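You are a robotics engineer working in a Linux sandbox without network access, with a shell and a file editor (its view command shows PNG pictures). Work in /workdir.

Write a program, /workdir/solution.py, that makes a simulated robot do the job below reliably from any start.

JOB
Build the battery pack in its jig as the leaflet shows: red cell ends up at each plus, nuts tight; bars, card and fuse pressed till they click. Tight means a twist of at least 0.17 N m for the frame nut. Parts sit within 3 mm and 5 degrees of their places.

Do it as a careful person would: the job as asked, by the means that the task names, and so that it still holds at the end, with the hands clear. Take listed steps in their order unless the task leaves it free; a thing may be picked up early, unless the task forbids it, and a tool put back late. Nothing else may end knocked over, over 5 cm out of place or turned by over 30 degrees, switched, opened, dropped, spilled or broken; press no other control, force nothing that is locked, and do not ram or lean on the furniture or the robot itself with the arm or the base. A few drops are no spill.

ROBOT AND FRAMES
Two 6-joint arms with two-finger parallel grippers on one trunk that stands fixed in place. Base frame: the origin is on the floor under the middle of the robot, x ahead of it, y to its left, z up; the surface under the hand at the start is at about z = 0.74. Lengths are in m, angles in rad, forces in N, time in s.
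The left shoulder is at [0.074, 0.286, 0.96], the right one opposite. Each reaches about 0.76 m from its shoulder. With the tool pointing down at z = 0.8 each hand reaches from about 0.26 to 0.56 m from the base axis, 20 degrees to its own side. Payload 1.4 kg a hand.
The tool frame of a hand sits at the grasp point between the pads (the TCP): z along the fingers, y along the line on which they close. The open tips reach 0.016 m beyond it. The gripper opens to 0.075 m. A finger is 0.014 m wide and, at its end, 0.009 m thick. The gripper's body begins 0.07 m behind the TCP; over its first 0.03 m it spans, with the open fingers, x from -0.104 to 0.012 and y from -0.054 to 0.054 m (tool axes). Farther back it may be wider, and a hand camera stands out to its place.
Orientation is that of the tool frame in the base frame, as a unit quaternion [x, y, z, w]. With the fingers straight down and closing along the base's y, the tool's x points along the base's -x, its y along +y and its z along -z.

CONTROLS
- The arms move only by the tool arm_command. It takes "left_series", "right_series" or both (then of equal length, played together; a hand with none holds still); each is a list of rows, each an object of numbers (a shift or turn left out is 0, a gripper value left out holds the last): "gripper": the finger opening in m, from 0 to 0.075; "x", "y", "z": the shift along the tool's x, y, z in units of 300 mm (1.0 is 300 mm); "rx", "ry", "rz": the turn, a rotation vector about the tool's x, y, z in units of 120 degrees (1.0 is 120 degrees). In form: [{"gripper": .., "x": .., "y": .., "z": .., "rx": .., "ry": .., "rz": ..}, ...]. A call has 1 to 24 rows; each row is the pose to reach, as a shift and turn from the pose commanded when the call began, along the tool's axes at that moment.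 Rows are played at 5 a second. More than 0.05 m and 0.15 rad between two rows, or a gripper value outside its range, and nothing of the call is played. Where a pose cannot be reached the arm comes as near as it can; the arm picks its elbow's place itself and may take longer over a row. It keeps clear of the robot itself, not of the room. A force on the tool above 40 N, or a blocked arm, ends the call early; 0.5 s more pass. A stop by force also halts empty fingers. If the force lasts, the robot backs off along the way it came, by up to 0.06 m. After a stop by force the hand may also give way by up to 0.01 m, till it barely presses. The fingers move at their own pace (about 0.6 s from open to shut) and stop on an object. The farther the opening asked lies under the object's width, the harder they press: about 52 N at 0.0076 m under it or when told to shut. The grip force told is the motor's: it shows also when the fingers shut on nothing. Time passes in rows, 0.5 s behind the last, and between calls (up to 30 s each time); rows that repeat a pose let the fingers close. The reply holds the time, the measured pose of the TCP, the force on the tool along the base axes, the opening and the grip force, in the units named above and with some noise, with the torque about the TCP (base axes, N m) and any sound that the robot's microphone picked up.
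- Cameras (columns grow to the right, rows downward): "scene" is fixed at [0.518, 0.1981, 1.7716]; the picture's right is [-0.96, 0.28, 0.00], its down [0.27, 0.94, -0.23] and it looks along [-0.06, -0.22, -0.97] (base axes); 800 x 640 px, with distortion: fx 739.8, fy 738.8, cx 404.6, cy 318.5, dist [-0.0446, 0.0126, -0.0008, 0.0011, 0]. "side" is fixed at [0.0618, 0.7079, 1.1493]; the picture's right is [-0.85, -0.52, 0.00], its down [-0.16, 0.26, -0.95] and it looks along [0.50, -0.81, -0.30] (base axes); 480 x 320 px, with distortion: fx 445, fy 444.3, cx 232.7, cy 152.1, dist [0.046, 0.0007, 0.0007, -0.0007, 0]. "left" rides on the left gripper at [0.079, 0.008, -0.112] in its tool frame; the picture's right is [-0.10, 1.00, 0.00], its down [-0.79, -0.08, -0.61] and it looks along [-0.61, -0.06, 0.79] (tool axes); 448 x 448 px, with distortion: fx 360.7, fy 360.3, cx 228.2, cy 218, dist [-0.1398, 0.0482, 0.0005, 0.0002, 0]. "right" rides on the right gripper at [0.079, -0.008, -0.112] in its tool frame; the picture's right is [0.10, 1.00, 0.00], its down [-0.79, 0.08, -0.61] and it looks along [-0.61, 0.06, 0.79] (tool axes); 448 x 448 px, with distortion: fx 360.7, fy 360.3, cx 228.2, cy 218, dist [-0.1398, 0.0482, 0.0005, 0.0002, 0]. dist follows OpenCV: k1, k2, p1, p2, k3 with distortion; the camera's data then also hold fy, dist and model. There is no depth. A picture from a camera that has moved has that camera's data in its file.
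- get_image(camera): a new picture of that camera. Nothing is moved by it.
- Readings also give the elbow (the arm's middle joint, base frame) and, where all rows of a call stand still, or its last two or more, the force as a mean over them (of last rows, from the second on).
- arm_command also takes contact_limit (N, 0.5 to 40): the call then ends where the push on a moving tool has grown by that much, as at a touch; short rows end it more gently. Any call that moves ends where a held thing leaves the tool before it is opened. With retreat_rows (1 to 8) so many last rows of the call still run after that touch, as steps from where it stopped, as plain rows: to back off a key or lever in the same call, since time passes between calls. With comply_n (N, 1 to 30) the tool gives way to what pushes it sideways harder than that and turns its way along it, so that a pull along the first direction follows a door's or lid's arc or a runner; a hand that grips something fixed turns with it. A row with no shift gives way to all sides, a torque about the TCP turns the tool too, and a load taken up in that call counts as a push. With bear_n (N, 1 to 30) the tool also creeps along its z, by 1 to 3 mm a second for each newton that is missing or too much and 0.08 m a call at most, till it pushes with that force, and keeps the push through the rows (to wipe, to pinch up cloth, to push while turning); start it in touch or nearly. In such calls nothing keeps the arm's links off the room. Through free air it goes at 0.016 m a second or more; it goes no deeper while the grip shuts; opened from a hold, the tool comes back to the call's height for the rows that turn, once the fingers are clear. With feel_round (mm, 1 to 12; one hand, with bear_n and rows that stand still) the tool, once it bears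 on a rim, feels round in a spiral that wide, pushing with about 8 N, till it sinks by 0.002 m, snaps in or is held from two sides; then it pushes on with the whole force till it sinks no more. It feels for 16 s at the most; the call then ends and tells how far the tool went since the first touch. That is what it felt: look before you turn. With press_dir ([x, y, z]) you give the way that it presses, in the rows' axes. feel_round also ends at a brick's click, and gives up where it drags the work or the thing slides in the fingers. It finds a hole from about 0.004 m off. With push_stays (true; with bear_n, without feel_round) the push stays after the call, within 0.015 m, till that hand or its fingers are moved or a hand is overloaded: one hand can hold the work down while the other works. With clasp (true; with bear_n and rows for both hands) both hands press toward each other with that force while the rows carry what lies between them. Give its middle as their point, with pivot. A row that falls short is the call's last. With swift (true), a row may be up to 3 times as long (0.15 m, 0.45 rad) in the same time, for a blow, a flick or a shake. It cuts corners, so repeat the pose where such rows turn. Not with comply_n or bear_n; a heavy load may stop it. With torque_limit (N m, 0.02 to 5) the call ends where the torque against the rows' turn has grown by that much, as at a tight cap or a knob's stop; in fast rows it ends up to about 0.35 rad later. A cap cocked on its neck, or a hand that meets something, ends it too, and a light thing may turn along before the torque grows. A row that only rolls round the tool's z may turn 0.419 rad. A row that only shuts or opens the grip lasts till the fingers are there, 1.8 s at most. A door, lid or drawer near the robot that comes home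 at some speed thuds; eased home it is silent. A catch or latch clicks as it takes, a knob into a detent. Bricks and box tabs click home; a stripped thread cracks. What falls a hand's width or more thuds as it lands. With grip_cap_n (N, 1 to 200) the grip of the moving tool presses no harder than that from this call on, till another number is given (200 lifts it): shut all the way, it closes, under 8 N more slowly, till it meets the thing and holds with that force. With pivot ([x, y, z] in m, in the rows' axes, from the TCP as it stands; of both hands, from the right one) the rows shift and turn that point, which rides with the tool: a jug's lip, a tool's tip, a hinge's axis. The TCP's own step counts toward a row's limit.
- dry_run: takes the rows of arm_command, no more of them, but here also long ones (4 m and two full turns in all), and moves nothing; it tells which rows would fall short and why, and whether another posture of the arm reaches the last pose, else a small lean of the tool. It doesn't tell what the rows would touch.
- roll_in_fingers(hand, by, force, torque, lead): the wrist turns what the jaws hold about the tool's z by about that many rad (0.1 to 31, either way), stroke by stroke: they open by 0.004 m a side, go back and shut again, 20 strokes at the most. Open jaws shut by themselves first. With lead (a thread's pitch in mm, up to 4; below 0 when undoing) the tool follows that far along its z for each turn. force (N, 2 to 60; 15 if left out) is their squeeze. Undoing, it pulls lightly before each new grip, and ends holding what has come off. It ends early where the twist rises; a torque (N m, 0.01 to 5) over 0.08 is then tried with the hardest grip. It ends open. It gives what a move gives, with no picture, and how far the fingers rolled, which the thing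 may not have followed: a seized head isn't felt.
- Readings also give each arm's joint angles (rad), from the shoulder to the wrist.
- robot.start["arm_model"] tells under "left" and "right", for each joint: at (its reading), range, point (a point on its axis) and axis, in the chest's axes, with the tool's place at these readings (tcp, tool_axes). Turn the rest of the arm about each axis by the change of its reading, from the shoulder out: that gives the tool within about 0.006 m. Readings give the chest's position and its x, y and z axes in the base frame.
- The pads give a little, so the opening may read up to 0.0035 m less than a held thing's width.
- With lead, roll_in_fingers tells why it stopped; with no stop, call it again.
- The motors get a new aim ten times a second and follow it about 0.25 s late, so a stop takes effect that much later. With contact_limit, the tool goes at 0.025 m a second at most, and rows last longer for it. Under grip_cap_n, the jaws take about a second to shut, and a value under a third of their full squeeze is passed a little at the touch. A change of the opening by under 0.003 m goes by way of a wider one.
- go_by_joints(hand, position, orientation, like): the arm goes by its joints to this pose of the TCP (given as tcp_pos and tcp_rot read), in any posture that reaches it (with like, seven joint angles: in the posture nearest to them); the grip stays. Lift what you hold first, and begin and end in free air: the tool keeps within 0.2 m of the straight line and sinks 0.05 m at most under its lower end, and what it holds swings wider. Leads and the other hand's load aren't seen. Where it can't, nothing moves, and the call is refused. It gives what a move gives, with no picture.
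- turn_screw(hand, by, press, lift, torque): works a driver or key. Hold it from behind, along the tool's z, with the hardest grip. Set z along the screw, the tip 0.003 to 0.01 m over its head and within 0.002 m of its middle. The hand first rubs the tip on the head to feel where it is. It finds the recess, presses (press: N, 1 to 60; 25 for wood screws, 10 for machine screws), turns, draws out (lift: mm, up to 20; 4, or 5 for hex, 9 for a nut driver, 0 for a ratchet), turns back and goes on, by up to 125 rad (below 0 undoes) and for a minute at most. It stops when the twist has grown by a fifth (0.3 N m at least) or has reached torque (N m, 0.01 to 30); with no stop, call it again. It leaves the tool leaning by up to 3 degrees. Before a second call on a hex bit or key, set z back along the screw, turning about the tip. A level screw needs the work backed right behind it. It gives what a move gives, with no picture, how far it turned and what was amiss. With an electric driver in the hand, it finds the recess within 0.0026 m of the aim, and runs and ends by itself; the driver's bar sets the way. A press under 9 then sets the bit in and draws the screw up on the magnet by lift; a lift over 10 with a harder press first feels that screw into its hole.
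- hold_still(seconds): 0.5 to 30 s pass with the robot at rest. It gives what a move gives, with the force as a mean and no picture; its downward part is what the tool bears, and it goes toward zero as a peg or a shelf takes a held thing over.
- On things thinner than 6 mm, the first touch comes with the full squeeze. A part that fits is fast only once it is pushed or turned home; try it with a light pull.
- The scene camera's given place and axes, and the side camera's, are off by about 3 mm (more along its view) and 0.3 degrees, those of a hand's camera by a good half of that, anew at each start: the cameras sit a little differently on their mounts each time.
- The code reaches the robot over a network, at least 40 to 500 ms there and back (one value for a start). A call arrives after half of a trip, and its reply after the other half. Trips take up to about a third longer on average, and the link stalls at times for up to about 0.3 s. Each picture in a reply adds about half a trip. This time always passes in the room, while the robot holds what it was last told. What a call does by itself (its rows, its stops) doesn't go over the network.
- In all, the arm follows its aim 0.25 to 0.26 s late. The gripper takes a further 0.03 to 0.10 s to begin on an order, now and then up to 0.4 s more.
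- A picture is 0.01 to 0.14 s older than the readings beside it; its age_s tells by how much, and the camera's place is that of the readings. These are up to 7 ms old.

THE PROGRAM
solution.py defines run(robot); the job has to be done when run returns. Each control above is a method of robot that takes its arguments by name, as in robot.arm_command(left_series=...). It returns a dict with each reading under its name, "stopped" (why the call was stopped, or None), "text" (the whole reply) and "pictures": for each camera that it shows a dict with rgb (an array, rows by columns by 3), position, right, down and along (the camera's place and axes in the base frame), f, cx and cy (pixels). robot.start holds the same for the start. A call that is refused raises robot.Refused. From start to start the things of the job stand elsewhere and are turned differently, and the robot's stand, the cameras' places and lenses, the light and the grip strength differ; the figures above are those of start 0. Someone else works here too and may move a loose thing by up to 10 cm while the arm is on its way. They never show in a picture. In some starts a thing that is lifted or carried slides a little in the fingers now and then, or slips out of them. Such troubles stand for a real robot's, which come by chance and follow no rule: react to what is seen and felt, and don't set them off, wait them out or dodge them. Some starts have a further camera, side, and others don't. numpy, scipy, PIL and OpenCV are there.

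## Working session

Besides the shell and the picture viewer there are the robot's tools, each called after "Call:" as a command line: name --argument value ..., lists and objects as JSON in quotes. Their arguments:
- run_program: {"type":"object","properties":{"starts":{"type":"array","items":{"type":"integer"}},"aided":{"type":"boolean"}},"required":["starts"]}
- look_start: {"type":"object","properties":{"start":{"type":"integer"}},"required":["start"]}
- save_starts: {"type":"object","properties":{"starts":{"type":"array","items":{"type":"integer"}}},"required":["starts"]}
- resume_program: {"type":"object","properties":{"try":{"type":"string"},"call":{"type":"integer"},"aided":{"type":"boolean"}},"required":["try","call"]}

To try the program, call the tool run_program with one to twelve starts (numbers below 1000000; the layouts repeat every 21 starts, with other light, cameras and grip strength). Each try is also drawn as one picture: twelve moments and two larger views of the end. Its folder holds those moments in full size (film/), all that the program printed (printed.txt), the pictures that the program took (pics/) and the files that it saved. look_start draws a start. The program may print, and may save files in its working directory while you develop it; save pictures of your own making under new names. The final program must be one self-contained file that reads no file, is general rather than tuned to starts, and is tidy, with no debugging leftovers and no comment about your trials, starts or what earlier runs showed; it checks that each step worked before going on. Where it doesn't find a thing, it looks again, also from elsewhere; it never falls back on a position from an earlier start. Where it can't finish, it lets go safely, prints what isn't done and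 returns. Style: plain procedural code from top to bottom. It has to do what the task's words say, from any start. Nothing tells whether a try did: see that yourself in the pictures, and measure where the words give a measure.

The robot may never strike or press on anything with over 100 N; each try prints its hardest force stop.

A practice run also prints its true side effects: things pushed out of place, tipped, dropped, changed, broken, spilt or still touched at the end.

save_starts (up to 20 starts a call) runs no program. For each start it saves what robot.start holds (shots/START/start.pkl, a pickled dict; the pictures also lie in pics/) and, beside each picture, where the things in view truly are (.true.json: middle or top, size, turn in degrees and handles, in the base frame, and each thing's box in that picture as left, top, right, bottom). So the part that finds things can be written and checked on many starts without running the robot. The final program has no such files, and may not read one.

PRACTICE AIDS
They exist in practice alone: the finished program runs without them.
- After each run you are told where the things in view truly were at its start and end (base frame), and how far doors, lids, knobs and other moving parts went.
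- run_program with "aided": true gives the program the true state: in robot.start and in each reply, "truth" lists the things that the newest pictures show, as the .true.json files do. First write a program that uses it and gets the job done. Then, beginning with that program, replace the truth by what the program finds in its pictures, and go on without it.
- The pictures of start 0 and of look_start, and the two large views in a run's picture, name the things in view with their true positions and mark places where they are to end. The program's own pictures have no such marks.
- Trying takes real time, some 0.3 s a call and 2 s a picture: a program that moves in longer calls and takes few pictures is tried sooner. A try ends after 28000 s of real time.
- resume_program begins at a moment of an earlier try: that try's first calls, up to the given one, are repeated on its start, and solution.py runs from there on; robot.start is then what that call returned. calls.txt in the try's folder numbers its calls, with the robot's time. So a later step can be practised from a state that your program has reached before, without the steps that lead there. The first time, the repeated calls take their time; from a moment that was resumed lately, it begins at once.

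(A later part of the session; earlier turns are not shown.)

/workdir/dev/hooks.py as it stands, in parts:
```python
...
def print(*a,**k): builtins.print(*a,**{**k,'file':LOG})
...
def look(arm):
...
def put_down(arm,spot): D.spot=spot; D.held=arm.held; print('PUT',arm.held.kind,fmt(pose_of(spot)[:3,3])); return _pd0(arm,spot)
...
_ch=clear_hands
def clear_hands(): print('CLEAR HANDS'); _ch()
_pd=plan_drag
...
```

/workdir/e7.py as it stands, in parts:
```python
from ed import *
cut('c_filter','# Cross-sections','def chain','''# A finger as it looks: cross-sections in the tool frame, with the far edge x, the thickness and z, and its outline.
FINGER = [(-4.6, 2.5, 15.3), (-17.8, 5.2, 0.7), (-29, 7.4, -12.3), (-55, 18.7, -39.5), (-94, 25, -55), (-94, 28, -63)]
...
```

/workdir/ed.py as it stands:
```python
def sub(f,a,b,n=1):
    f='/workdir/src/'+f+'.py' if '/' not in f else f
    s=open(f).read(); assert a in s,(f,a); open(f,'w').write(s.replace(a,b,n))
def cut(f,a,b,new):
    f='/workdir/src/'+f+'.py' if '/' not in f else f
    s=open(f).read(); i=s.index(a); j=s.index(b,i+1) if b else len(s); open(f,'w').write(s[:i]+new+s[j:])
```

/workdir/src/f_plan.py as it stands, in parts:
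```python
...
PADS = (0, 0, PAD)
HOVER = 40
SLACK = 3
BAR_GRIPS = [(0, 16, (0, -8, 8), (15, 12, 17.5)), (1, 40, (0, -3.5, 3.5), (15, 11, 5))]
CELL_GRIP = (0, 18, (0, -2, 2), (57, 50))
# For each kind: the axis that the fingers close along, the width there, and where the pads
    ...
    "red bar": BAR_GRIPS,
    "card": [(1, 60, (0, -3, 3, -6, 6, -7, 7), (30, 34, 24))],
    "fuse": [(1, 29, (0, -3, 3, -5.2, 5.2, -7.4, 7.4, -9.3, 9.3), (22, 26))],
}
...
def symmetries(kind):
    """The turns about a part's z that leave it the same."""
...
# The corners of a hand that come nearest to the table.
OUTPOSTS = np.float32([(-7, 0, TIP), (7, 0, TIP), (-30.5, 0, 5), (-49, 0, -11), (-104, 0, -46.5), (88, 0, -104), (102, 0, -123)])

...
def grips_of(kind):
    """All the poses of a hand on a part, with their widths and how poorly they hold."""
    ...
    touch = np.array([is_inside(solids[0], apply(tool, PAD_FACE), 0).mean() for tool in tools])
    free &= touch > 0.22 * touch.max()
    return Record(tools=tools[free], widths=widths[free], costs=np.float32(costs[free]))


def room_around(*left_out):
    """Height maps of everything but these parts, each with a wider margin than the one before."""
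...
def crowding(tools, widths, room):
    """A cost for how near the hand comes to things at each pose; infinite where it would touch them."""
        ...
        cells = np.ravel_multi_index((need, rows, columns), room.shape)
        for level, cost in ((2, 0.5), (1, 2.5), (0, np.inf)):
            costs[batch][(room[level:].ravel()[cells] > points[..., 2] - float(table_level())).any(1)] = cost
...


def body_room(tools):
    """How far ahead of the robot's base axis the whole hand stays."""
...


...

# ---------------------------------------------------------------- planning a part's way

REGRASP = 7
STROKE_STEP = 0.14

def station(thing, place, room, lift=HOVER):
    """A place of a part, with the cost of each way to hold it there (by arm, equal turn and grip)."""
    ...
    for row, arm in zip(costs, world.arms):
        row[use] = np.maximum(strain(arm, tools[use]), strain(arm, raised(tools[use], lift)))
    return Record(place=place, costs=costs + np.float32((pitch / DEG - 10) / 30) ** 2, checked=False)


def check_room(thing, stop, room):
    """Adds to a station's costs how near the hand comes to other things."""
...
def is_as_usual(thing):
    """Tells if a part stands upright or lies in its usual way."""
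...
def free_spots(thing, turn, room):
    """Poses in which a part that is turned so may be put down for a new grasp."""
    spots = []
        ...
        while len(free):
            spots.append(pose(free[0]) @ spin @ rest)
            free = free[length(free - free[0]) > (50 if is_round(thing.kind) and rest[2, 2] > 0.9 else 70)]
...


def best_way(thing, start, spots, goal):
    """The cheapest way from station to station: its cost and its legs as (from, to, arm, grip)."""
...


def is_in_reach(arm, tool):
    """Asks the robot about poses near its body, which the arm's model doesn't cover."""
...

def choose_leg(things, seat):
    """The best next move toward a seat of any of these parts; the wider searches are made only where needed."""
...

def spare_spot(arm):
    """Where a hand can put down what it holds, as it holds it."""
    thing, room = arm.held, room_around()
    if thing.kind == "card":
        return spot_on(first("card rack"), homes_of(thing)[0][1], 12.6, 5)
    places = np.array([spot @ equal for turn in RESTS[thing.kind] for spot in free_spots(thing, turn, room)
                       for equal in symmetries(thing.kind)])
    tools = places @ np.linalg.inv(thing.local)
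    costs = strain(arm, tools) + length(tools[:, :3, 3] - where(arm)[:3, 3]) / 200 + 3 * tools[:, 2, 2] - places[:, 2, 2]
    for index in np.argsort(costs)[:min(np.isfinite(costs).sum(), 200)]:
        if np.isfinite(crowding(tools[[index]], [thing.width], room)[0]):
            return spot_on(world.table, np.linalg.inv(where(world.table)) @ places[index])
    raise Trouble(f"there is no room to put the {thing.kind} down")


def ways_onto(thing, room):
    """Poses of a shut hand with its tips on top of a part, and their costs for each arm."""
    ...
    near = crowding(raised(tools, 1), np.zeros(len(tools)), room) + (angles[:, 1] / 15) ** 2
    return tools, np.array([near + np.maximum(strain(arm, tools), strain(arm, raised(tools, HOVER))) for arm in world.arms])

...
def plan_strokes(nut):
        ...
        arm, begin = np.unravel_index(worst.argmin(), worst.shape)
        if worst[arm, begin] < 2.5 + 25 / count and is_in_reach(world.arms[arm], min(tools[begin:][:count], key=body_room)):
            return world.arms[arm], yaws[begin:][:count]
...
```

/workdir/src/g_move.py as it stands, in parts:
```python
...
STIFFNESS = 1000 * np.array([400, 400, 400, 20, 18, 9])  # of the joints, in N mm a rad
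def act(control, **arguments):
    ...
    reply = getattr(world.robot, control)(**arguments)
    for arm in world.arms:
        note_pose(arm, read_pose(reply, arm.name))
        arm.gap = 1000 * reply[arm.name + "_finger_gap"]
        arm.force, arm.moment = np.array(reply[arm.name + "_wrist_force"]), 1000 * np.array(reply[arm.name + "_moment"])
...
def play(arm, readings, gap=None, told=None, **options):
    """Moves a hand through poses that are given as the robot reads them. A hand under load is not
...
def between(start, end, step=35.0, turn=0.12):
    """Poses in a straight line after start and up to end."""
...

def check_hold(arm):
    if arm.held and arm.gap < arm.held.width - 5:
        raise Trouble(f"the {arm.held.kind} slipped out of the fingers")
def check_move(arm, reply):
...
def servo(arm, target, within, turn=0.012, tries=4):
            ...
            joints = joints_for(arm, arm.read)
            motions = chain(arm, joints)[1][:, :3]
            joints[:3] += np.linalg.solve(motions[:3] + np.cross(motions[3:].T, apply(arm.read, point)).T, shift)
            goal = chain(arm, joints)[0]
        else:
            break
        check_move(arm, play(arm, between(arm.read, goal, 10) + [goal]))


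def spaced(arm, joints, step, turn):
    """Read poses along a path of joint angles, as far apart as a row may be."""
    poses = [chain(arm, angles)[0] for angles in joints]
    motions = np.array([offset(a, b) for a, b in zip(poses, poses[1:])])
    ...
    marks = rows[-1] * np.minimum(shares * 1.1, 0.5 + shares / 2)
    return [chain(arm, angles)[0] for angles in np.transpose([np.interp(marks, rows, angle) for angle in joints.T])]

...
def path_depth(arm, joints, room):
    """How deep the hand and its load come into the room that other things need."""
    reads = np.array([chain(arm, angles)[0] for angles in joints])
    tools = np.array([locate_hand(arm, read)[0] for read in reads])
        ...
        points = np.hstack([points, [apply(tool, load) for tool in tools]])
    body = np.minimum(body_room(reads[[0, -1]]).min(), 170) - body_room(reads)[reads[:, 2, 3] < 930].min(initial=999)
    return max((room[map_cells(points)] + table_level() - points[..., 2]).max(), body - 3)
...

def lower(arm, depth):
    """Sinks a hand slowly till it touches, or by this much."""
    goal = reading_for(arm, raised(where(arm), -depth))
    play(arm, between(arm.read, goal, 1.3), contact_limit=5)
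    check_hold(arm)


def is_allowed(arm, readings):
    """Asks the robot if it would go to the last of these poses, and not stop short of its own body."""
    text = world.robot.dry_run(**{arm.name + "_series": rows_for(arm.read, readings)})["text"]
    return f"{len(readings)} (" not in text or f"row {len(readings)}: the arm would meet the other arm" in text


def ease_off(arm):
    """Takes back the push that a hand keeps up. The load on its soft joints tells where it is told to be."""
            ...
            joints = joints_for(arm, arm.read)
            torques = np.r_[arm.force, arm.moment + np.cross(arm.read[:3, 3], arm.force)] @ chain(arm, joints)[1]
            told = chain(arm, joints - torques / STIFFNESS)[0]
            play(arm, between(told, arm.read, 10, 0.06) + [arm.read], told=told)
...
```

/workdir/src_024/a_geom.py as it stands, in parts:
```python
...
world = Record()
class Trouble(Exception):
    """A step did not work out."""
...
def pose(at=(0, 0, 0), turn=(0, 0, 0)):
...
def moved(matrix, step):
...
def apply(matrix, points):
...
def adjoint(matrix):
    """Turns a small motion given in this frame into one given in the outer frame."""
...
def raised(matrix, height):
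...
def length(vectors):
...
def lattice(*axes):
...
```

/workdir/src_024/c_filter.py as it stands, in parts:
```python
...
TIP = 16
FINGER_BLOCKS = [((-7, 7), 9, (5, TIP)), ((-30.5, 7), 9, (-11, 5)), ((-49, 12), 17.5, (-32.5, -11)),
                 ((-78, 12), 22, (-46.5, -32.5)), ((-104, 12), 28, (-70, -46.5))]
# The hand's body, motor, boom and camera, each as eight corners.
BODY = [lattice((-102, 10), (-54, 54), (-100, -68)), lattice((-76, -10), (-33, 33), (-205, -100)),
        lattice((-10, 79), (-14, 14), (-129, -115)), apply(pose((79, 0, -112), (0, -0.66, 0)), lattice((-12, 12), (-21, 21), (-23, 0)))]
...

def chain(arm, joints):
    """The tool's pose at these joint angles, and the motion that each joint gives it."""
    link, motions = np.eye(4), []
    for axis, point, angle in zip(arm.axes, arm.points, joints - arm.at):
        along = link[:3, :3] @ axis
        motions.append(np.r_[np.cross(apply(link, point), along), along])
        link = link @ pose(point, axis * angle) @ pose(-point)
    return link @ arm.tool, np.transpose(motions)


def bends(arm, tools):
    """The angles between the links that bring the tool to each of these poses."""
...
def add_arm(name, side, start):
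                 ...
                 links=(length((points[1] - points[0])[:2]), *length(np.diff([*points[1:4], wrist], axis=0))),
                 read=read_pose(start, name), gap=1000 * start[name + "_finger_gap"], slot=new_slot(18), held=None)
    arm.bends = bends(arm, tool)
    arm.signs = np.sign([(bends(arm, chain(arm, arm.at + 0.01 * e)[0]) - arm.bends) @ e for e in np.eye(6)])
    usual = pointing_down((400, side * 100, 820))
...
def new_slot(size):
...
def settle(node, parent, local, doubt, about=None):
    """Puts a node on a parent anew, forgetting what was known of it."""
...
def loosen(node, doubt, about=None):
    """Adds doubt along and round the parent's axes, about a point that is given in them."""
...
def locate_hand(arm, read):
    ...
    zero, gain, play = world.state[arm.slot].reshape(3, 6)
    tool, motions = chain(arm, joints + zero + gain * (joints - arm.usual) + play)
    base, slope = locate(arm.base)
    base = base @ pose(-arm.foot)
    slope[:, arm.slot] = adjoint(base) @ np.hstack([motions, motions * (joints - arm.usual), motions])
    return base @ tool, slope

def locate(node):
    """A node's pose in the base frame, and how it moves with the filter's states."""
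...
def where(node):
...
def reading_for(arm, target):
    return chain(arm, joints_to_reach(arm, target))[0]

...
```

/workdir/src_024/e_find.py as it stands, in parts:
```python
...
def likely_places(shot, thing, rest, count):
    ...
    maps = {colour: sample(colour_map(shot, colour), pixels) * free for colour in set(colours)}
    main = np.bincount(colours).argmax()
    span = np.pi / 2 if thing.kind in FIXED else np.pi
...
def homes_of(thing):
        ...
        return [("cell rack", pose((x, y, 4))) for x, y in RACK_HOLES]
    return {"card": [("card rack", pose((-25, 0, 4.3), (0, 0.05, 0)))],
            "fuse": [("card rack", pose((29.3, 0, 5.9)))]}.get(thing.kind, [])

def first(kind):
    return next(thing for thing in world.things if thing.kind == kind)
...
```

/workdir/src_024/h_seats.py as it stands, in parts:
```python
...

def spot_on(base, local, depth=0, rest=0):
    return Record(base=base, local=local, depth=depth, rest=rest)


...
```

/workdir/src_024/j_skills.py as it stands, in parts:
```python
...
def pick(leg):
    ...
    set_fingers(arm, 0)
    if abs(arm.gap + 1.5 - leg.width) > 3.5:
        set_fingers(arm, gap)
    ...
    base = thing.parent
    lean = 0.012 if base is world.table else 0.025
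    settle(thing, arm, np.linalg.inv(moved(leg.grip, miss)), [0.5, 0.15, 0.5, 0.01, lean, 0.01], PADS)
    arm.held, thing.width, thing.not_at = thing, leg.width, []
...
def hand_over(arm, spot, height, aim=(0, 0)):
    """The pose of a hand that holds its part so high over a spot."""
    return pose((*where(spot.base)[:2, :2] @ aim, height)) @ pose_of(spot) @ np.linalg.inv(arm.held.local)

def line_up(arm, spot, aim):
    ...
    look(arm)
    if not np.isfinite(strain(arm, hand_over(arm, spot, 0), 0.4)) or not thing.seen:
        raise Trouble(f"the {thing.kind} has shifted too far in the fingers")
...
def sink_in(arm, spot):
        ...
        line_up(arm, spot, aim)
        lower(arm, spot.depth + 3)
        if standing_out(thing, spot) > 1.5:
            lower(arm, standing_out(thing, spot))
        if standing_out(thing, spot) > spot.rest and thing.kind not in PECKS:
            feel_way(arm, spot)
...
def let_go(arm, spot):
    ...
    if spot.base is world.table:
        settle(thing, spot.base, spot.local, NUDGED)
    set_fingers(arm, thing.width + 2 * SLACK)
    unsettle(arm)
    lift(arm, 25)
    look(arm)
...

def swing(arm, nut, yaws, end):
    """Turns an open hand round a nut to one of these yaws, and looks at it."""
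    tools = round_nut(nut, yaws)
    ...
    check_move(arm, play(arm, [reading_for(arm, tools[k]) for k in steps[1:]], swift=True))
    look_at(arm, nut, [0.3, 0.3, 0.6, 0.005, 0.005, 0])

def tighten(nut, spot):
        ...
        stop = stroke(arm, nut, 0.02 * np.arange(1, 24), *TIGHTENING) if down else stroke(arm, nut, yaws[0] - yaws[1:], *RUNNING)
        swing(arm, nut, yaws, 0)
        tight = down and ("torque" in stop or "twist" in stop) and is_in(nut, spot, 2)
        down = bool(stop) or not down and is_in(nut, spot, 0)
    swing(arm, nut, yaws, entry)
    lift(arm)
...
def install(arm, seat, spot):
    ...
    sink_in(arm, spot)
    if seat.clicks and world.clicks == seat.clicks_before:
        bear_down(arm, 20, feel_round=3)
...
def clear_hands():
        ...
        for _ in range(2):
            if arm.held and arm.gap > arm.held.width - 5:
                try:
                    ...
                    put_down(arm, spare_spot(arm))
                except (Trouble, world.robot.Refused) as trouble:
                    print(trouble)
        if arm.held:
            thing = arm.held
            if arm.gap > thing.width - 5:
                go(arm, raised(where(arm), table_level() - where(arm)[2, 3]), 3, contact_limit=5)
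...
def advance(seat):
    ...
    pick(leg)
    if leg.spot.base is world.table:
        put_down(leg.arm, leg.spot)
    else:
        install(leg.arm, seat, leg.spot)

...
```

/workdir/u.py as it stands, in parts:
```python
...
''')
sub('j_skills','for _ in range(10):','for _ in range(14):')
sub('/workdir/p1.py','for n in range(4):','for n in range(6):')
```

```bash
cd /workdir; cp -r src src_027; cat > e9.py <<'E'
from ed import *
# forward kinematics for many poses
sub('c_filter','''def chain(arm, joints):
    """The tool's pose at these joint angles, and the motion that each joint gives it."""
    link, motions = np.eye(4), []
    for axis, point, angle in zip(arm.axes, arm.points, joints - arm.at):
        along = link[:3, :3] @ axis
        motions.append(np.r_[np.cross(apply(link, point), along), along])
        link = link @ pose(point, axis * angle) @ pose(-point)
    return link @ arm.tool, np.transpose(motions)
''','''def link_moves(arm, joints):
    """How each link is moved from its place in the arm's model, for one or many sets of joint angles."""
    links = [np.eye(4)]
    for axis, point, angles in zip(arm.axes, arm.points, np.moveaxis(joints - arm.at, -1, 0)[..., None, None]):
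        twist = np.vstack([np.c_[np.cross(np.eye(3), axis), np.cross(point, axis)], np.zeros(4)])
        links.append(links[-1] @ (np.eye(4) + np.sin(angles) * twist + (1 - np.cos(angles)) * (twist @ twist)))
    return links


def tool_at(arm, joints):
    return link_moves(arm, joints)[-1] @ arm.tool


def motions_at(arm, joints):
    """The motion that each joint gives the tool, column by column."""
    return np.transpose([adjoint(link) @ np.r_[np.cross(point, axis), axis]
                         for link, axis, point in zip(link_moves(arm, joints), arm.axes, arm.points)])
''')
sub('c_filter','''    arm.signs = np.sign([(bends(arm, chain(arm, arm.at + 0.01 * e)[0]) - arm.bends) @ e for e in np.eye(6)])''',
 '''    arm.signs = np.sign(np.diag(bends(arm, tool_at(arm, arm.at + 0.01 * np.eye(6))) - arm.bends))''')
sub('c_filter','''    tool, motions = chain(arm, joints + zero + gain * (joints - arm.usual) + play)
    base, slope = locate(arm.base)
    base = base @ pose(-arm.foot)
''','''    truly = joints + zero + gain * (joints - arm.usual) + play
    base, slope = locate(arm.base)
    base, motions = base @ pose(-arm.foot), motions_at(arm, truly)
''')
sub('c_filter','return base @ tool, slope','return base @ tool_at(arm, truly), slope')
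sub('c_filter','return chain(arm, joints_to_reach(arm, target))[0]','return tool_at(arm, joints_to_reach(arm, target))')
sub('c_filter','((-30.5, 7), 9, (-11, 5))','((-31, 7), 9, (-11, 5))')
sub('c_filter','lattice((-76, -10), (-33, 33), (-205, -100))','lattice((-84, -10), (-33, 33), (-205, -100))')
sub('f_plan','(-30.5, 0, 5)','(-31, 0, 5)')
sub('g_move','motions = chain(arm, joints)[1][:, :3]','motions = motions_at(arm, joints)[:, :3]')
sub('g_move','goal = chain(arm, joints)[0]','goal = tool_at(arm, joints)')
sub('g_move','poses = [chain(arm, angles)[0] for angles in joints]','poses = tool_at(arm, joints)')
sub('g_move','return [chain(arm, angles)[0] for angles in np.transpose([np.interp(marks, rows, angle) for angle in joints.T])]','return tool_at(arm, np.transpose([np.interp(marks, rows, angle) for angle in joints.T]))')
sub('g_move','reads = np.array([chain(arm, angles)[0] for angles in joints])','reads = tool_at(arm, joints)')
sub('g_move','body = np.minimum(body_room(reads[[0, -1]]).min(), 170) - body_room(reads)[reads[:, 2, 3] < 930].min(initial=999)','body = min(*body_room(reads[[0, -1]]), 180) - body_room(reads).min()')
sub('g_move','@ chain(arm, joints)[1]','@ motions_at(arm, joints)')
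sub('g_move','told = chain(arm, joints - torques / STIFFNESS)[0]','told = tool_at(arm, joints - torques / STIFFNESS)')
cut('g_move','def lower(arm, depth):','def ease_off','''def lower(arm, depth):
    """Sinks a hand slowly till it touches, or by this much. Friction in the joints can pass for a
    touch, so it tries on till the hand sinks no more."""
    floor = where(arm)[2, 3] - depth
    for attempt in range(10):
        height = where(arm)[2, 3]
        goal = reading_for(arm, raised(where(arm), floor - height))
        reply = play(arm, between(arm.read, goal, 1.3), contact_limit=5)
        check_hold(arm)
        if where(arm)[2, 3] < floor + 1.5 or attempt and height - where(arm)[2, 3] < 0.7 or not reply["stopped"]:
            break


''')
sub('g_move','''def check_hold(arm):
    if arm.held and arm.gap < arm.held.width - 5:''','''def has_hold(arm):
    return arm.gap > max(arm.held.width - 5, 1)


def check_hold(arm):
    if arm.held and not has_hold(arm):''')
sub('g_move','''        check_move(arm, play(arm, between(arm.read, goal, 10) + [goal]))
''','''        check_move(arm, play(arm, between(arm.read, goal, 10) + [goal]))
        if length(arm.force) > 12:
            break
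    if length(apply(target, point) - apply(where(arm), point)) > within + 4 or length(arm.force) > 12:
        raise Trouble(f"the {arm.name} hand is held up")
''')
# the planner
cut('f_plan','def body_room(tools):','# ---------------------------------------------------------------- planning','''def body_room(reads):
    """How far ahead of the robot's base axis the hand stays, where it is lower than the chest's top."""
    corners = np.c_[np.vstack(BODY), np.ones(8 * len(BODY))].T
    return (reads[..., 0, :] @ corners + 3 * np.maximum(reads[..., 2, :] @ corners - CHEST_TOP, 0)).min(-1)


def strain(arm, tools, caution=1.0):
    """A cost for how near its limits and the robot's chest the arm is at each pose; infinite beyond them."""
    joints = joints_to_reach(arm, tools)
    slack = np.minimum(joints - arm.limits[0], arm.limits[1] - joints).min(-1)
    elbow = arm.bends[2] + arm.signs[2] * (joints[..., 2] - arm.at[2])
    room = body_room(tool_at(arm, joints)) - CHEST_FRONT
    cost = 4 * np.exp(-slack / 0.15) + 3 * np.exp((0.25 - elbow) / 0.3) + np.maximum(20 - room, 0) / 3
    return np.where((slack > 0.07 * caution - 0.045) & (elbow > 0.25 * caution) & (room > 10 * caution - 4), cost, np.inf)


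def effort(arm, tools, lift):
    """The strain at each pose and above it, with a cost for being like one at which a step went wrong."""
    costs = np.maximum(strain(arm, tools), strain(arm, raised(tools, lift)))
    for failed in arm.failures:
        near = length(tools[:, :2, 3] - failed[:2, 3]) < 25
        costs += 5 * (near & ((tools[:, :3, :3] * failed[:3, :3]).sum((1, 2)) > 2.97))
    return costs


''')
sub('f_plan','SLACK = 3\n','SLACK = 3\nCHEST_FRONT, CHEST_TOP = 164, 872\n')
sub('c_filter','slot=new_slot(18), held=None)','slot=new_slot(18), held=None,\n                 failures=[])')
sub('f_plan','''    "card": [(1, 60, (0, -3, 3, -6, 6, -7, 7), (30, 34, 24))],
    "fuse": [(1, 29, (0, -3, 3, -5.2, 5.2, -7.4, 7.4, -9.3, 9.3), (22, 26))],''','''    "card": [(1, 60, (0, -3, 3, -6, 6, -7, 7), (30, 34, 24)), (0, 6, (0,), (34, 37))],
    "fuse": [(1, 29, (0, -3, 3, -5.2, 5.2, -7.6, 7.6, -9.3, 9.3), (22, 26)), (0, 7.7, (0,), (26, 29))],''')
sub('f_plan','''    free &= touch > 0.22 * touch.max()
''','''    free &= touch > [0.22 * touch[widths == width].max() for width in widths]
''')
sub('f_plan','for level, cost in ((2, 0.5), (1, 2.5), (0, np.inf)):','for level, cost in ((2, 0.7), (1, 4), (0, np.inf)):')
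sub('f_plan','row[use] = np.maximum(strain(arm, tools[use]), strain(arm, raised(tools[use], lift)))','row[use] = effort(arm, tools[use], lift)')
sub('f_plan','''checked=False)


def check_room''','''checked=False, toll=np.inf)


def station_at(thing, spot, room, toll=np.inf):
    """The station of a spot; a way may end there at this toll."""
    stop = station(thing, raised(where(spot.base) @ spot.held, spot.short), room, spot.depth + 20 if spot.depth else HOVER)
    stop.spot, stop.toll = spot, toll
    return stop


def check_room''')
sub('f_plan','''    """Poses in which a part that is turned so may be put down for a new grasp."""''','''    """The spots on the table where a part that is turned so may be put down for a new grasp."""''')
sub('f_plan','spots.append(pose(free[0]) @ spin @ rest)','spots.append(spot_on(world.table, np.linalg.inv(where(world.table)) @ pose(free[0]) @ spin @ rest))')
cut('f_plan','def best_way(','def choose_leg','''def stands_for(thing):
    """The spots in the card's slot of its rack, where a thin part stands upright for a new grasp."""
    if thing.kind not in LEANS:
        return []
    depth = {"card": 12.6, "fuse": 11}[thing.kind]
    return [spot_on(first("card rack"), pose((-25, 0, 16.9 - depth), (0, 0, yaw)), depth, 8, lean)
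            for yaw in (0, np.pi)[:3 - len(symmetries(thing.kind))] for lean in LEANS[thing.kind]]


def best_way(thing, start, stops):
    """The cheapest way from station to station: its cost and its legs as (to, arm, grip)."""
    costs, tolls = np.array([stop.costs.min(1) for stop in stops]), np.float32([stop.toll for stop in stops])
    onward, holding = tolls, []
    for _ in range(4 if np.isinf(tolls).any() else 1):
        table = costs + onward[:, None, None]
        holding.append((table.min(0) + thing.grips.costs, table.argmin(0)))
        onward = np.where(np.isinf(tolls), (costs + holding[-1][0]).min((1, 2)) + REGRASP, tolls)
    legs, total = [], (start.costs.min(1) + holding[-1][0]).min()
    while np.isinf(start.toll) and np.isfinite(total):
        value, following = holding.pop()
        arm, grip = np.unravel_index((start.costs.min(1) + value).argmin(), value.shape)
        start = stops[following[arm, grip]]
        legs.append((start, arm, grip))
    return total, legs


def turned(spot, turn):
    return Record(**vars(spot) | {"local": spot.local @ turn, "held": spot.held @ turn})


def plan(thing, seat, by_table):
    """The first leg of a part's best way to its seat, or None."""
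    thing.grips, room = grips_of(thing.kind), room_around(thing)
    start = check_room(thing, station(thing, where(thing), room), room)
    stops = [station_at(thing, spot_on(first(seat.base), seat.local, seat.depth, seat.rest, lean), room, LEANING * bool(lean))
             for lean in LEANS.get(thing.kind, [0])]
    if by_table:
        turns = RESTS[thing.kind][:1 if is_as_usual(thing) else 2]
        stops += [station_at(thing, spot, room) for turn in turns for spot in free_spots(thing, turn, room)]
        stops += [station_at(thing, spot, room, STANDING) for spot in stands_for(thing) if where(thing)[2, 2] < 0.8]
    cost, legs = best_way(thing, start, stops)
    while [check_room(thing, stop, room) for stop, _, _ in legs if not stop.checked]:
        cost, legs = best_way(thing, start, stops)
    if not legs:
        return None
    stop, arm, grip = legs[0]
    begin, end = (symmetries(thing.kind)[there.costs[arm, :, grip].argmin()] for there in (start, stop))
    return Record(cost=cost, thing=thing, arm=world.arms[arm], grip=begin @ thing.grips.tools[grip],
                  width=thing.grips.widths[grip], spot=turned(stop.spot, end @ begin.T), legs=legs)


''')
sub('f_plan','REGRASP = 7\n','''# What it costs to take a part anew, to put it in leaning, and to go on from a stand in the rack.
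REGRASP, LEANING, STANDING = 7, 3, 17
# How a thin part may lean as it goes into a slot, which leaves the hand more room.
LEANS = {"card": (0, -0.16, 0.16), "fuse": (0, -0.2, 0.2)}
''')
cut('f_plan','def spare_spot','def ways_onto','''def spare_spot(arm):
    """Where a hand can put down what it holds, as it holds it."""
    thing, room = arm.held, room_around()
    spots = stands_for(thing) + [spot for turn in RESTS[thing.kind] for spot in free_spots(thing, turn, room)]
    spots = [turned(spot, equal) for spot in spots for equal in symmetries(thing.kind)]
    places = np.array([raised(where(spot.base) @ spot.held, spot.short) for spot in spots])
    tools = places @ np.linalg.inv(thing.local)
    costs = effort(arm, tools, HOVER) + length(tools[:, :3, 3] - where(arm)[:3, 3]) / 200 + 3 * tools[:, 2, 2] - 3 * places[:, 2, 2]
    for index in np.argsort(costs)[:min(np.isfinite(costs).sum(), 200)]:
        if np.isfinite(crowding(tools[[index]], [thing.width], room)[0]):
            return spots[index]
    raise Trouble(f"there is no room to put the {thing.kind} down")


''')
sub('f_plan','near + np.maximum(strain(arm, tools), strain(arm, raised(tools, HOVER))) for arm','near + effort(arm, tools, HOVER) for arm')
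sub('f_plan','''        if worst[arm, begin] < 2.5 + 25 / count and is_in_reach(world.arms[arm], min(tools[begin:][:count], key=body_room)):''','''        if worst[arm, begin] < 2.5 + 25 / count:''')
sub('h_seats','''def spot_on(base, local, depth=0, rest=0):
    return Record(base=base, local=local, depth=depth, rest=rest)
''','''def spot_on(base, local, depth=0, rest=0, lean=0):
    """A place for a part. One that is held leaning there is let go a little short of it."""
    held = local @ pose((0, 0, 3), (0, lean, 0)) @ pose((0, 0, -3))
    return Record(base=base, local=local, depth=depth, rest=rest, held=held, short=4 * bool(lean))
''')
sub('e_find','main = np.bincount(colours).argmax()','main = np.bincount(colours, minlength=1).argmax()')
cut('e_find','''    return {"card": [("card rack", pose((-25, 0, 4.3), (0, 0.05, 0)))],''','def first','''    return {"card": [("card rack", pose((-25, 0, 4.3), (0, 0, yaw)) @ pose(turn=(0, 0.05, 0))) for yaw in (0, np.pi)],
            "fuse": [("card rack", pose((x, 0, 5.9))) for x in (29.3, -25)]}.get(thing.kind, [])


''')
# skills
sub('j_skills','''    if abs(arm.gap + 1.5 - leg.width) > 3.5:''','''    if abs(arm.gap + 1.5 - leg.width) > 3.5 or arm.gap < 1:''')
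sub('j_skills','''    lean = 0.012 if base is world.table else 0.025
    settle(thing, arm, np.linalg.inv(moved(leg.grip, miss)), [0.5, 0.15, 0.5, 0.01, lean, 0.01], PADS)''','''    aside, lean = 0.15 if leg.width > 7 else 1, 0.012 if base is world.table else 0.025
    settle(thing, arm, np.linalg.inv(moved(leg.grip, miss)), [0.5, aside, 0.5, 0.01, lean, 0.01], PADS)''')
sub('j_skills','''height)) @ pose_of(spot) @ np.linalg.inv(arm.held.local)''','''height)) @ where(spot.base) @ spot.held @ np.linalg.inv(arm.held.local)''')
sub('j_skills','strain(arm, hand_over(arm, spot, 0), 0.4)','strain(arm, hand_over(arm, spot, spot.short), 0.4)')
sub('j_skills','''        lower(arm, spot.depth + 3)
        if standing_out(thing, spot) > 1.5:
            lower(arm, standing_out(thing, spot))
''','''        lower(arm, standing_out(thing, spot) + 0.5 - spot.short)
''')
sub('j_skills','''        settle(thing, spot.base, spot.local, NUDGED)
''','''        settle(thing, spot.base, spot.local, NUDGED)
    elif spot.short:
        settle(thing, spot.base, raised(spot.local, 2), JOLTED * (1, 1, 2, 1, 3, 1))
''')
sub('j_skills','''    if seat.clicks and world.clicks == seat.clicks_before:''','''    if seat.clicks and world.clicks == seat.clicks_before and not spot.short:''')
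sub('j_skills','''            if arm.held and arm.gap > arm.held.width - 5:''','''            if arm.held and has_hold(arm):''')
sub('j_skills','''            if arm.gap > thing.width - 5:''','''            if has_hold(arm):''')
sub('j_skills','''    if leg.spot.base is world.table:
        put_down(leg.arm, leg.spot)
    else:
        install(leg.arm, seat, leg.spot)''','''    if leg.spot.base.kind == seat.base:
        install(leg.arm, seat, leg.spot)
    else:
        put_down(leg.arm, leg.spot)''')
sub('j_skills','''    for arm in world.arms:
        for _ in range(2):
''','''    for arm in world.arms:
        for _ in range(2):
''')
sub('j_skills','''                except (Trouble, world.robot.Refused) as trouble:
                    print(trouble)
        if arm.held:''','''                except (Trouble, world.robot.Refused) as trouble:
                    note_trouble(trouble)
        if arm.held:''')
sub('j_skills','''            print(trouble)
            clear_hands()''','''            note_trouble(trouble)
            clear_hands()''')
sub('j_skills','''def clear_hands():''','''def note_trouble(trouble):
    print(trouble)
    for arm in world.arms:
        arm.failures.append(where(arm))


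def clear_hands():''')
# nuts
sub('j_skills','''    look_at(arm, nut, [0.3, 0.3, 0.6, 0.005, 0.005, 0])''','''    loosen(spot.base, 3 * IN_PLAY)
    height = np.clip(nut.local[2, 3] - spot.local[2, 3], 0, spot.rest)
    settle(nut, spot.base, raised(spot.local, height), [0.3, 0.3, 0.8, 0.005, 0.005, 0])
    look(arm)''')
sub('j_skills','def swing(arm, nut, yaws, end):','def swing(arm, nut, spot, yaws, end):')
sub('j_skills','swing(arm, nut, yaws, end)\n','swing(arm, nut, spot, yaws, end)\n')
sub('j_skills','swing(arm, nut, yaws, 0)','swing(arm, nut, spot, yaws, 0)')
sub('j_skills','swing(arm, nut, yaws, entry)','swing(arm, nut, spot, yaws, entry)')
E
PYTHONPATH=. python e9.py; grep -n "chain(" src/*.py dev/hooks.py; ./lg.sh 024_start112 | awk '/PICK nut/{n++} n==1' | grep -v "^  [0-9]* t.*swift" | head -120 | cut -c1-190
```

```text
PICK nut left at[347.7 215.1 737.2] cost 0.2 legs 1 pitch 15/15 pad[0.0 0 11.0]
  367 t648 l n10 d[-36.1 240.4 -52.4] got[-39.0 241.1 -49.7] F[-0.4 0.2 1.9] gap36.6  
  368 look l hand [0.6 0.7 -1.2 -0.3 -0.1 -0.1] 
  369 t651 l n4 d[1.8 -0.8 -23.4] got[2.8 -1.4 -23.4] F[-0.4 0.7 0.7] gap36.6  
  370 look l hand [0.8 -0.1 -0.9 -0.1 -0.1 0] 
  371 t653 l n4 d[-0.6 -0.4 -20.3] got[0.7 -1.6 -21.1] F[0.3 0.4 2.0] gap36.6  
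  372 t654 l n2 d[-1.1 1.4 1.0] got[-0.3 1.5 -0.1] F[1.2 0.5 -1.2] gap36.6  
  373 t656 l n2 d[-0.8 -0.2 1.1] got[-0.5 0.1 1.3] F[2.2 -0.9 -1.7] gap36.6  
  374 t657 l n3 d[0.0 0 0] got[0.3 -0.5 1.1] F[-2.1 0.7 -0.4] gap21.2  
  375 t659 l n4 d[0 0.1 39.6] got[-2.7 1.9 37.5] F[0.3 -0.4 -2.7] gap21.2  
  376 t662 l n9 d[37.7 -139.7 81.2] got[38.7 -139.3 82.6] F[2.9 -1.8 -0.8] gap21.2  
    AIM [0.0 0]
  377 look l hand [1.4 0 -0.1 0 0.1 -0.2] holder 0.81/0.92[-0.5 -0.1 0 0 0 0] nut 0.68/0.90[0 0.1 -0.3 0.1 0 0]
  378 t664 l n3 d[-0.2 -1.5 -15.5] got[0.9 -3.2 -15.7] F[-0.5 -0.5 0.3] gap21.2  
  379 t666 l n2 d[-1.2 1.9 0.2] got[-1.1 1.3 -1.2] F[2.0 -1.2 -0.3] gap21.2  
  380 look l hand [0.2 -0.2 -0.4 -0.1 0 0.1] nut 0.75/0.89[0.0 0 -0.1 0.1 0 0]
  381 t668 l n2 d[0.5 0.4 -1.3] got[0.6 0.3 -0.5] F[0.5 0.3 0.4] gap21.2  
  382 t669 l n2 d[-0.2 0.2 -0.8] got[-1.8 0.9 -1.8] F[1.6 -1.4 -0.5] gap21.2  
  383 t670 l n2 d[1.6 -0.8 1.0] got[1.8 -1.6 1.6] F[-0.6 0.5 -0.7] gap21.2  
  384 t671 l n2 d[-0.2 0.9 -0.6] got[0.1 1.0 -0.5] F[1.5 -0.6 -0.7] gap21.2  
  385 t675 l n13 d[0 -0.1 -16.9] got[0.2 0 -11.0] F[2.8 -1.2 0.3] gap21.2 TOUCH TOUCH
      lower nut [0.4 0.2 16.5] -> [0.7 0.2 5.5][0.2 -0.3 0.4]
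  386 t676 l n5 d[0 -0.1 -5.5] got[-0.1 -0.1 0] F[1.1 -0.6 2.9] gap21.2 TOUCH TOUCH
      lower nut [0.7 0.2 5.5] -> [0.6 0.1 5.5][0.1 -0.3 0.3]
  387 look l hand [0 -0.2 -0.3 0.1 -0.2 0.1] nut 0.76/0.89[0 0 -0.1 0.2 0.1 0]
      in? True nut out 5.8 [0.3 -0.1 5.8][0.1 -0.2 0.2]
  388 t679 l n3 d[0.0 0 0] got[0.4 -0.7 -0.6] F[-1.7 0.9 0] gap29.0  
  389 t680 l n3 d[0.0 0.1 24.8] got[0.5 -0.4 21.7] F[0.3 -0.7 -1.3] gap29.0  
  390 look l hand [0.5 0 -0.2 0.1 -0.1 0.1] 
      in? True nut out 5.5 [0.4 -0.2 5.5][0.5 0.2 0.2]
  391 t686 l n17 d[7.5 -1.0 19.6] got[8.6 -0.4 23.7] F[-3.1 2.1 -1.0] gap40.1  
  392 look l hand [0.8 -0.4 -1.0 0 0 0.1] nut 0.86/0.71[0.3 0.4 0.3 0.2 0 0]
  393 t689 l n4 d[-1.2 0.7 -25.0] got[-3.0 2.2 -24.9] F[1.1 -0.3 1.0] gap40.1  
  394 look l hand [-0.1 -0.3 -0.1 0.1 -0.1 0.1] 
  395 t692 l n4 d[1.6 -1.8 -20.0] got[1.7 -3.2 -20.1] F[-0.8 1.0 1.2] gap40.1  
  397 look l hand [0.6 -0.4 0.9 -0.1 -0.1 0.1] 
  399 look l hand [0.5 -0.7 0 -0.1 0 0.1] 
  401 look l hand [0.4 -0.3 0 0.1 -0.2 0] 
      in? True nut out 5.4 [0.5 0.1 5.4][0.9 0 0.2]
  402 t710 l n23 d[-5.5 6.2 -2.2] got[-4.7 5.1 -0.8] F[2.4 -2.7 3.7] Mz0.05 G14 gap23.2 {cap: 15, tl: 0.11} 
  403 t711 l n1 d[0.0 0 0] got[-0.9 0.9 -0.6] F[1.3 -1.6 -0.3] Mz0.00 G0 gap39.9 {cap: 200} 
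  405 look l hand [-0.8 0.3 3.7 -0.3 -0.2 0] nut 0.85/0.85[0.4 -0.8 -1.5 0.1 0.3 0]
      in? False nut out 3.9 [1.4 -0.1 3.9][0.8 0.3 0.2]
      in? True nut out 3.9 [1.4 -0.1 3.9][0.8 0.3 0.2]
  406 t716 l n2 d[0.1 -2.4 3.5] got[-0.5 -2.5 1.9] F[0.9 0.1 -1.0] gap39.9  
  407 t724 l n23 d[-5.6 5.2 -2.3] got[-6.2 4.3 0.6] F[1.5 -0.8 2.7] Mz0.05 G11 gap21.8 {cap: 15, tl: 0.11} 
  408 t725 l n1 d[0 0 0] got[-0.1 0.3 -1.8] F[2.0 -1.7 -0.6] Mz0.05 G0 gap39.9 {cap: 200} 
  410 look l hand [-1.6 -0.3 4.1 -0.3 -0.2 -0.3] nut 0.86/0.86[0.4 -0.5 -1.7 0.1 0.2 0]
      in? False nut out 2.3 [2.0 -0.2 2.3][0.8 0.5 0.2]
      in? True nut out 2.3 [2.0 -0.2 2.3][0.8 0.5 0.2]
  411 t730 l n2 d[-1.0 -0.7 1.8] got[-0.8 -1.0 1.4] F[2.0 -1.7 -0.6] gap39.9  
  412 t738 l n23 d[-7.1 5.4 -2.4] got[-6.6 5.4 -0.9] F[2.8 -1.9 3.4] Mz0.04 G12 gap21.7 {cap: 15, tl: 0.11} 
  413 t739 l n1 d[0.0 0 0] got[-0.4 -0.1 -0.4] F[-1.1 1.7 -0.2] Mz-0.02 G0 gap40.0 {cap: 200} 
  415 look l hand [-1.0 -0.3 3.8 -0.2 -0.1 -0.1] nut 0.80/0.87[0.3 0 -1.3 0 0.1 0]
      in? False nut out 1.0 [2.2 0 0.9][0.8 0.5 0.2]
      in? True nut out 1.0 [2.2 0 0.9][0.8 0.5 0.2]
  416 t744 l n2 d[-0.4 -0.5 3.9] got[-0.8 0 3.1] F[3.7 -1.6 -0.4] gap40.0  
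  417 t751 l n23 d[-5.9 4.0 -2.3] got[-6.2 4.3 -0.3] F[2.3 -1.7 3.1] Mz0.03 G13 gap21.8 {cap: 15, tl: 0.11} 
  418 t753 l n1 d[0 0 0] got[-1.1 0 -1.5] F[3.1 -0.9 0.9] Mz0.04 G0 gap39.7 {cap: 200} 
  420 look l hand [-0.7 0 3.7 -0.3 -0.2 0] nut 0.87/0.87[0.5 0.1 -1.0 0 0.1 0]
      in? True nut out -0.1 [2.5 0.5 -0.1][0.7 0.6 0.2]
  421 t758 l n2 d[-0.3 0.5 3.8] got[1.2 0.6 2.8] F[2.7 -0.6 0] gap39.7  
  422 t759 l n2 d[-1.5 -0.1 0.9] got[-1.9 0.3 1.5] F[0.6 -0.2 -0.2] gap39.7  
  423 t766 l n24 d[-0.7 -1.2 0.7] got[-1.2 -1.8 2.6] F[-3.7 0.4 -2.2] Mz0.07 G33 gap21.3 {cap: 36, tl: 0.26} 
  424 t767 l n1 d[0 0 0] got[0.7 0.6 0.2] F[-2.5 1.3 -0.5] Mz0.04 G0 gap40.2 {cap: 200} 
  426 look l hand [-0.1 0.2 3.8 -0.4 -0.1 0] nut 0.84/0.86[0.4 0 -0.7 0 0 0]
      in? True nut out -0.8 [2.7 0.8 -0.8][0.7 0.6 0.2]
  427 t770 l n2 d[1.8 0.1 4.8] got[2.2 -1.2 4.1] F[1.4 -1.3 0.6] gap40.2  
  428 t772 l n2 d[-0.4 1.3 0.4] got[-0.1 1.5 1.4] F[1.0 -1.2 -0.7] gap40.2  
  429 t779 l n23 d[-7.2 4.4 -2.2] got[-7.4 3.2 -1.4] F[1.3 -3.3 1.5] Mz0.05 G13 gap23.2 {cap: 15, tl: 0.11} 
  430 t780 l n1 d[0 0 0] got[0.4 0.7 -0.2] F[1.3 -1.5 1.3] Mz-0.03 G0 gap40.3 {cap: 200} 
  432 look l hand [-0.9 0 3.9 -0.3 -0.2 -0.1] nut 0.90/0.86[0.4 0.2 -0.7 0 0 0]
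      in? True nut out -1.5 [2.8 1.2 -1.5][0.8 0.6 0.2]
  433 t785 l n2 d[0.7 -1.5 4.5] got[0.8 -1.0 4.4] F[2.6 -1.4 -0.9] gap40.3  
  434 t792 l n24 d[-0.7 -1.4 0.6] got[-1.9 -2.3 1.5] F[0.4 -0.1 -0.4] Mz0.08 G34 gap22.5 {cap: 36, tl: 0.26} 
  435 t793 l n1 d[0.0 0 0] got[2.3 0 -0.7] F[-1.5 -0.2 -0.3] Mz0.04 G0 gap39.8 {cap: 200} 
  437 look l hand [-1.2 0.3 4.1 -0.3 0 -0.2] nut 0.85/0.87[0.4 0.3 -0.6 -0.1 0 0]
      in? True nut out -2.0 [2.9 1.7 -2.0][0.7 0.6 0.2]
  438 t796 l n2 d[-0.6 -0.4 3.9] got[-0.4 -1.3 3.8] F[2.7 -1.3 -0.3] gap39.8  
  439 t804 l n23 d[-7.2 6.9 -2.4] got[-7.6 5.1 -0.9] F[0.7 -1.4 2.7] Mz0.05 G14 gap21.8 {cap: 15, tl: 0.11} 
  440 t805 l n1 d[0.0 0 0] got[-0.5 0.4 0.2] F[0.5 -0.4 0.1] Mz0.05 G0 gap39.7 {cap: 200} 
  442 look l hand [-1.1 0 3.4 -0.3 -0.1 -0.1] nut 0.90/0.86[0.3 0 -0.5 -0.1 0 0]
      in? True nut out -2.5 [3.0 1.9 -2.5][0.7 0.5 0.2]
  443 t810 l n2 d[-0.1 -3.0 3.9] got[-0.6 -3.5 3.1] F[2.6 -0.3 -0.4] gap39.7  
  444 t816 l n24 d[-1.1 -1.0 0.5] got[-0.9 -1.3 1.6] F[-1.7 0.7 0.2] Mz0.08 G33 gap21.3 {cap: 36, tl: 0.26} 
  445 t817 l n1 d[0 0 0] got[0.2 0.1 -0.1] F[-2.9 1.6 0.9] Mz-0.01 G0 gap40.4 {cap: 200} 
  447 look l hand [-0.4 0 3.1 -0.2 -0.2 0] nut 0.91/0.86[0.2 0 -0.4 0 0 0]
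      in? True nut out -2.9 [3.1 2.0 -2.9][0.7 0.5 0.2]
  448 t821 l n2 d[-0.5 -0.9 3.4] got[-0.1 -1.4 3.4] F[0.7 -1.2 -1.4] gap40.4  
  449 t829 l n23 d[-7.5 6.1 -2.5] got[-7.6 4.2 -1.0] F[2.4 -3.2 2.9] Mz0.02 G13 gap22.9 {cap: 15, tl: 0.11} 
  450 t830 l n1 d[0.0 0 0] got[-0.3 0.3 -0.2] F[0.1 -0.5 0.8] Mz0.02 G0 gap40.2 {cap: 200} 
  452 look l hand [-0.8 -0.6 2.6 -0.2 0 -0.4] nut 0.91/0.86[0.1 0.1 -0.8 0 -0.1 0]
      in? True nut out -3.7 [3.1 2.2 -3.7][0.8 0.5 0.2]
  453 t835 l n2 d[1.6 -2.7 3.9] got[1.4 -3.5 4.2] F[2.1 -0.6 0] gap40.2  
  454 t841 l n24 d[-1.3 -1.1 0.6] got[-0.9 -0.9 1.8] F[-2.2 1.6 0.1] Mz0.04 G34 gap22.9 {cap: 36, tl: 0.26} 
  455 t843 l n1 d[0 0 0] got[-0.1 -0.2 0] F[-2.4 1.0 -0.9] Mz0.04 G0 gap39.8 {cap: 200} 
  457 look l hand [-0.7 -0.3 2.9 -0.3 -0.2 -0.1] nut 0.90/0.86[0.2 0 -0.4 -0.2 0 0]
      in? True nut out -4.1 [3.2 2.3 -4.1][0.7 0.3 0.2]
  458 t846 l n2 d[-0.7 -1.0 4.2] got[-1.1 -0.9 4.3] F[2.8 -1.1 -0.4] gap39.8  
  459 t853 l n23 d[-5.8 5.0 -2.6] got[-6.8 3.3 -0.9] F[2.3 -3.4 2.6] Mz0.03 G10 gap21.9 {cap: 15, tl: 0.11} 
  460 t855 l n1 d[0.0 0 0] got[0.1 0.2 -0.5] F[-0.6 0.2 0.5] Mz0.02 G0 gap40.0 {cap: 200} 
  462 look l hand [-0.7 0.4 3.0 -0.2 0 -0.1] 
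      in? True nut out -4.4 [3.2 2.4 -4.4][0.7 0.3 0.2]
  463 t860 l n2 d[-1.1 -1.0 4.3] got[-0.7 -0.8 3.0] F[1.8 -1.5 -0.5] gap40.0  
  464 t866 l n24 d[-0.8 -1.4 0.5] got[-1.3 -1.6 2.7] F[-2.7 1.4 -1.0] Mz0.03 G33 gap21.4 {cap: 36, tl: 0.26} 
  465 t867 l n1 d[0.0 0 0] got[-0.2 -0.3 -0.1] F[-0.8 1.5 0] Mz0.01 G0 gap40.5 {cap: 200} 
  467 look l hand [-0.9 0.2 3.0 -0.3 -0.1 -0.1] 
      in? True nut out -4.7 [3.3 2.5 -4.7][0.8 0.3 0.2]
  468 t871 l n2 d[-1.0 -1.5 3.4] got[-0.9 -0.8 3.0] F[0.9 -1.0 -0.6] gap40.5  
  469 t878 l n23 d[-7.0 3.8 -2.8] got[-8.2 1.6 -0.4] F[1.9 -3.1 4.0] Mz0.02 G15 gap23.2 {cap: 15, tl: 0.11} 
  470 t879 l n1 d[0.0 0 0] got[-0.2 0.4 -0.4] F[0.7 -0.9 1.2] Mz0.03 G0 gap40.1 {cap: 200} 
  472 look l hand [-0.6 0 3.1 -0.2 -0.1 -0.1] nut 0.86/0.86[-0.2 0 -0.6 0 0 0]
      in? True nut out -5.2 [3.2 2.3 -5.3][0.8 0.3 0.2]
  473 t884 l n2 d[0.5 -2.3 3.2] got[0.5 -1.9 1.8] F[1.6 0.4 -0.2] gap40.1  
  474 t890 l n24 d[-0.7 -1.3 0.5] got[-0.6 -1.9 1.4] F[-2.6 0.9 0] Mz0.03 G34 gap22.7 {cap: 36, tl: 0.26} 
  475 t892 l n1 d[0 0 0] got[2.0 -0.5 0.9] F[1.6 -0.5 0.4] Mz-0.01 G0 gap39.7 {cap: 200} 
  477 look l hand [-0.3 0.5 2.8 -0.3 0 0] 
      in? True nut out -5.5 [3.3 2.5 -5.5][0.8 0.3 0.2]
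  478 t895 l n2 d[2.0 -0.7 4.3] got[2.1 0 4.2] F[0.2 0 -0.5] gap39.7  
  479 t902 l n23 d[-6.9 3.5 -2.5] got[-7.5 1.8 0.2] F[2.5 -1.3 4.9] Mz0.04 G9 gap21.6 {cap: 15, tl: 0.11} 
```

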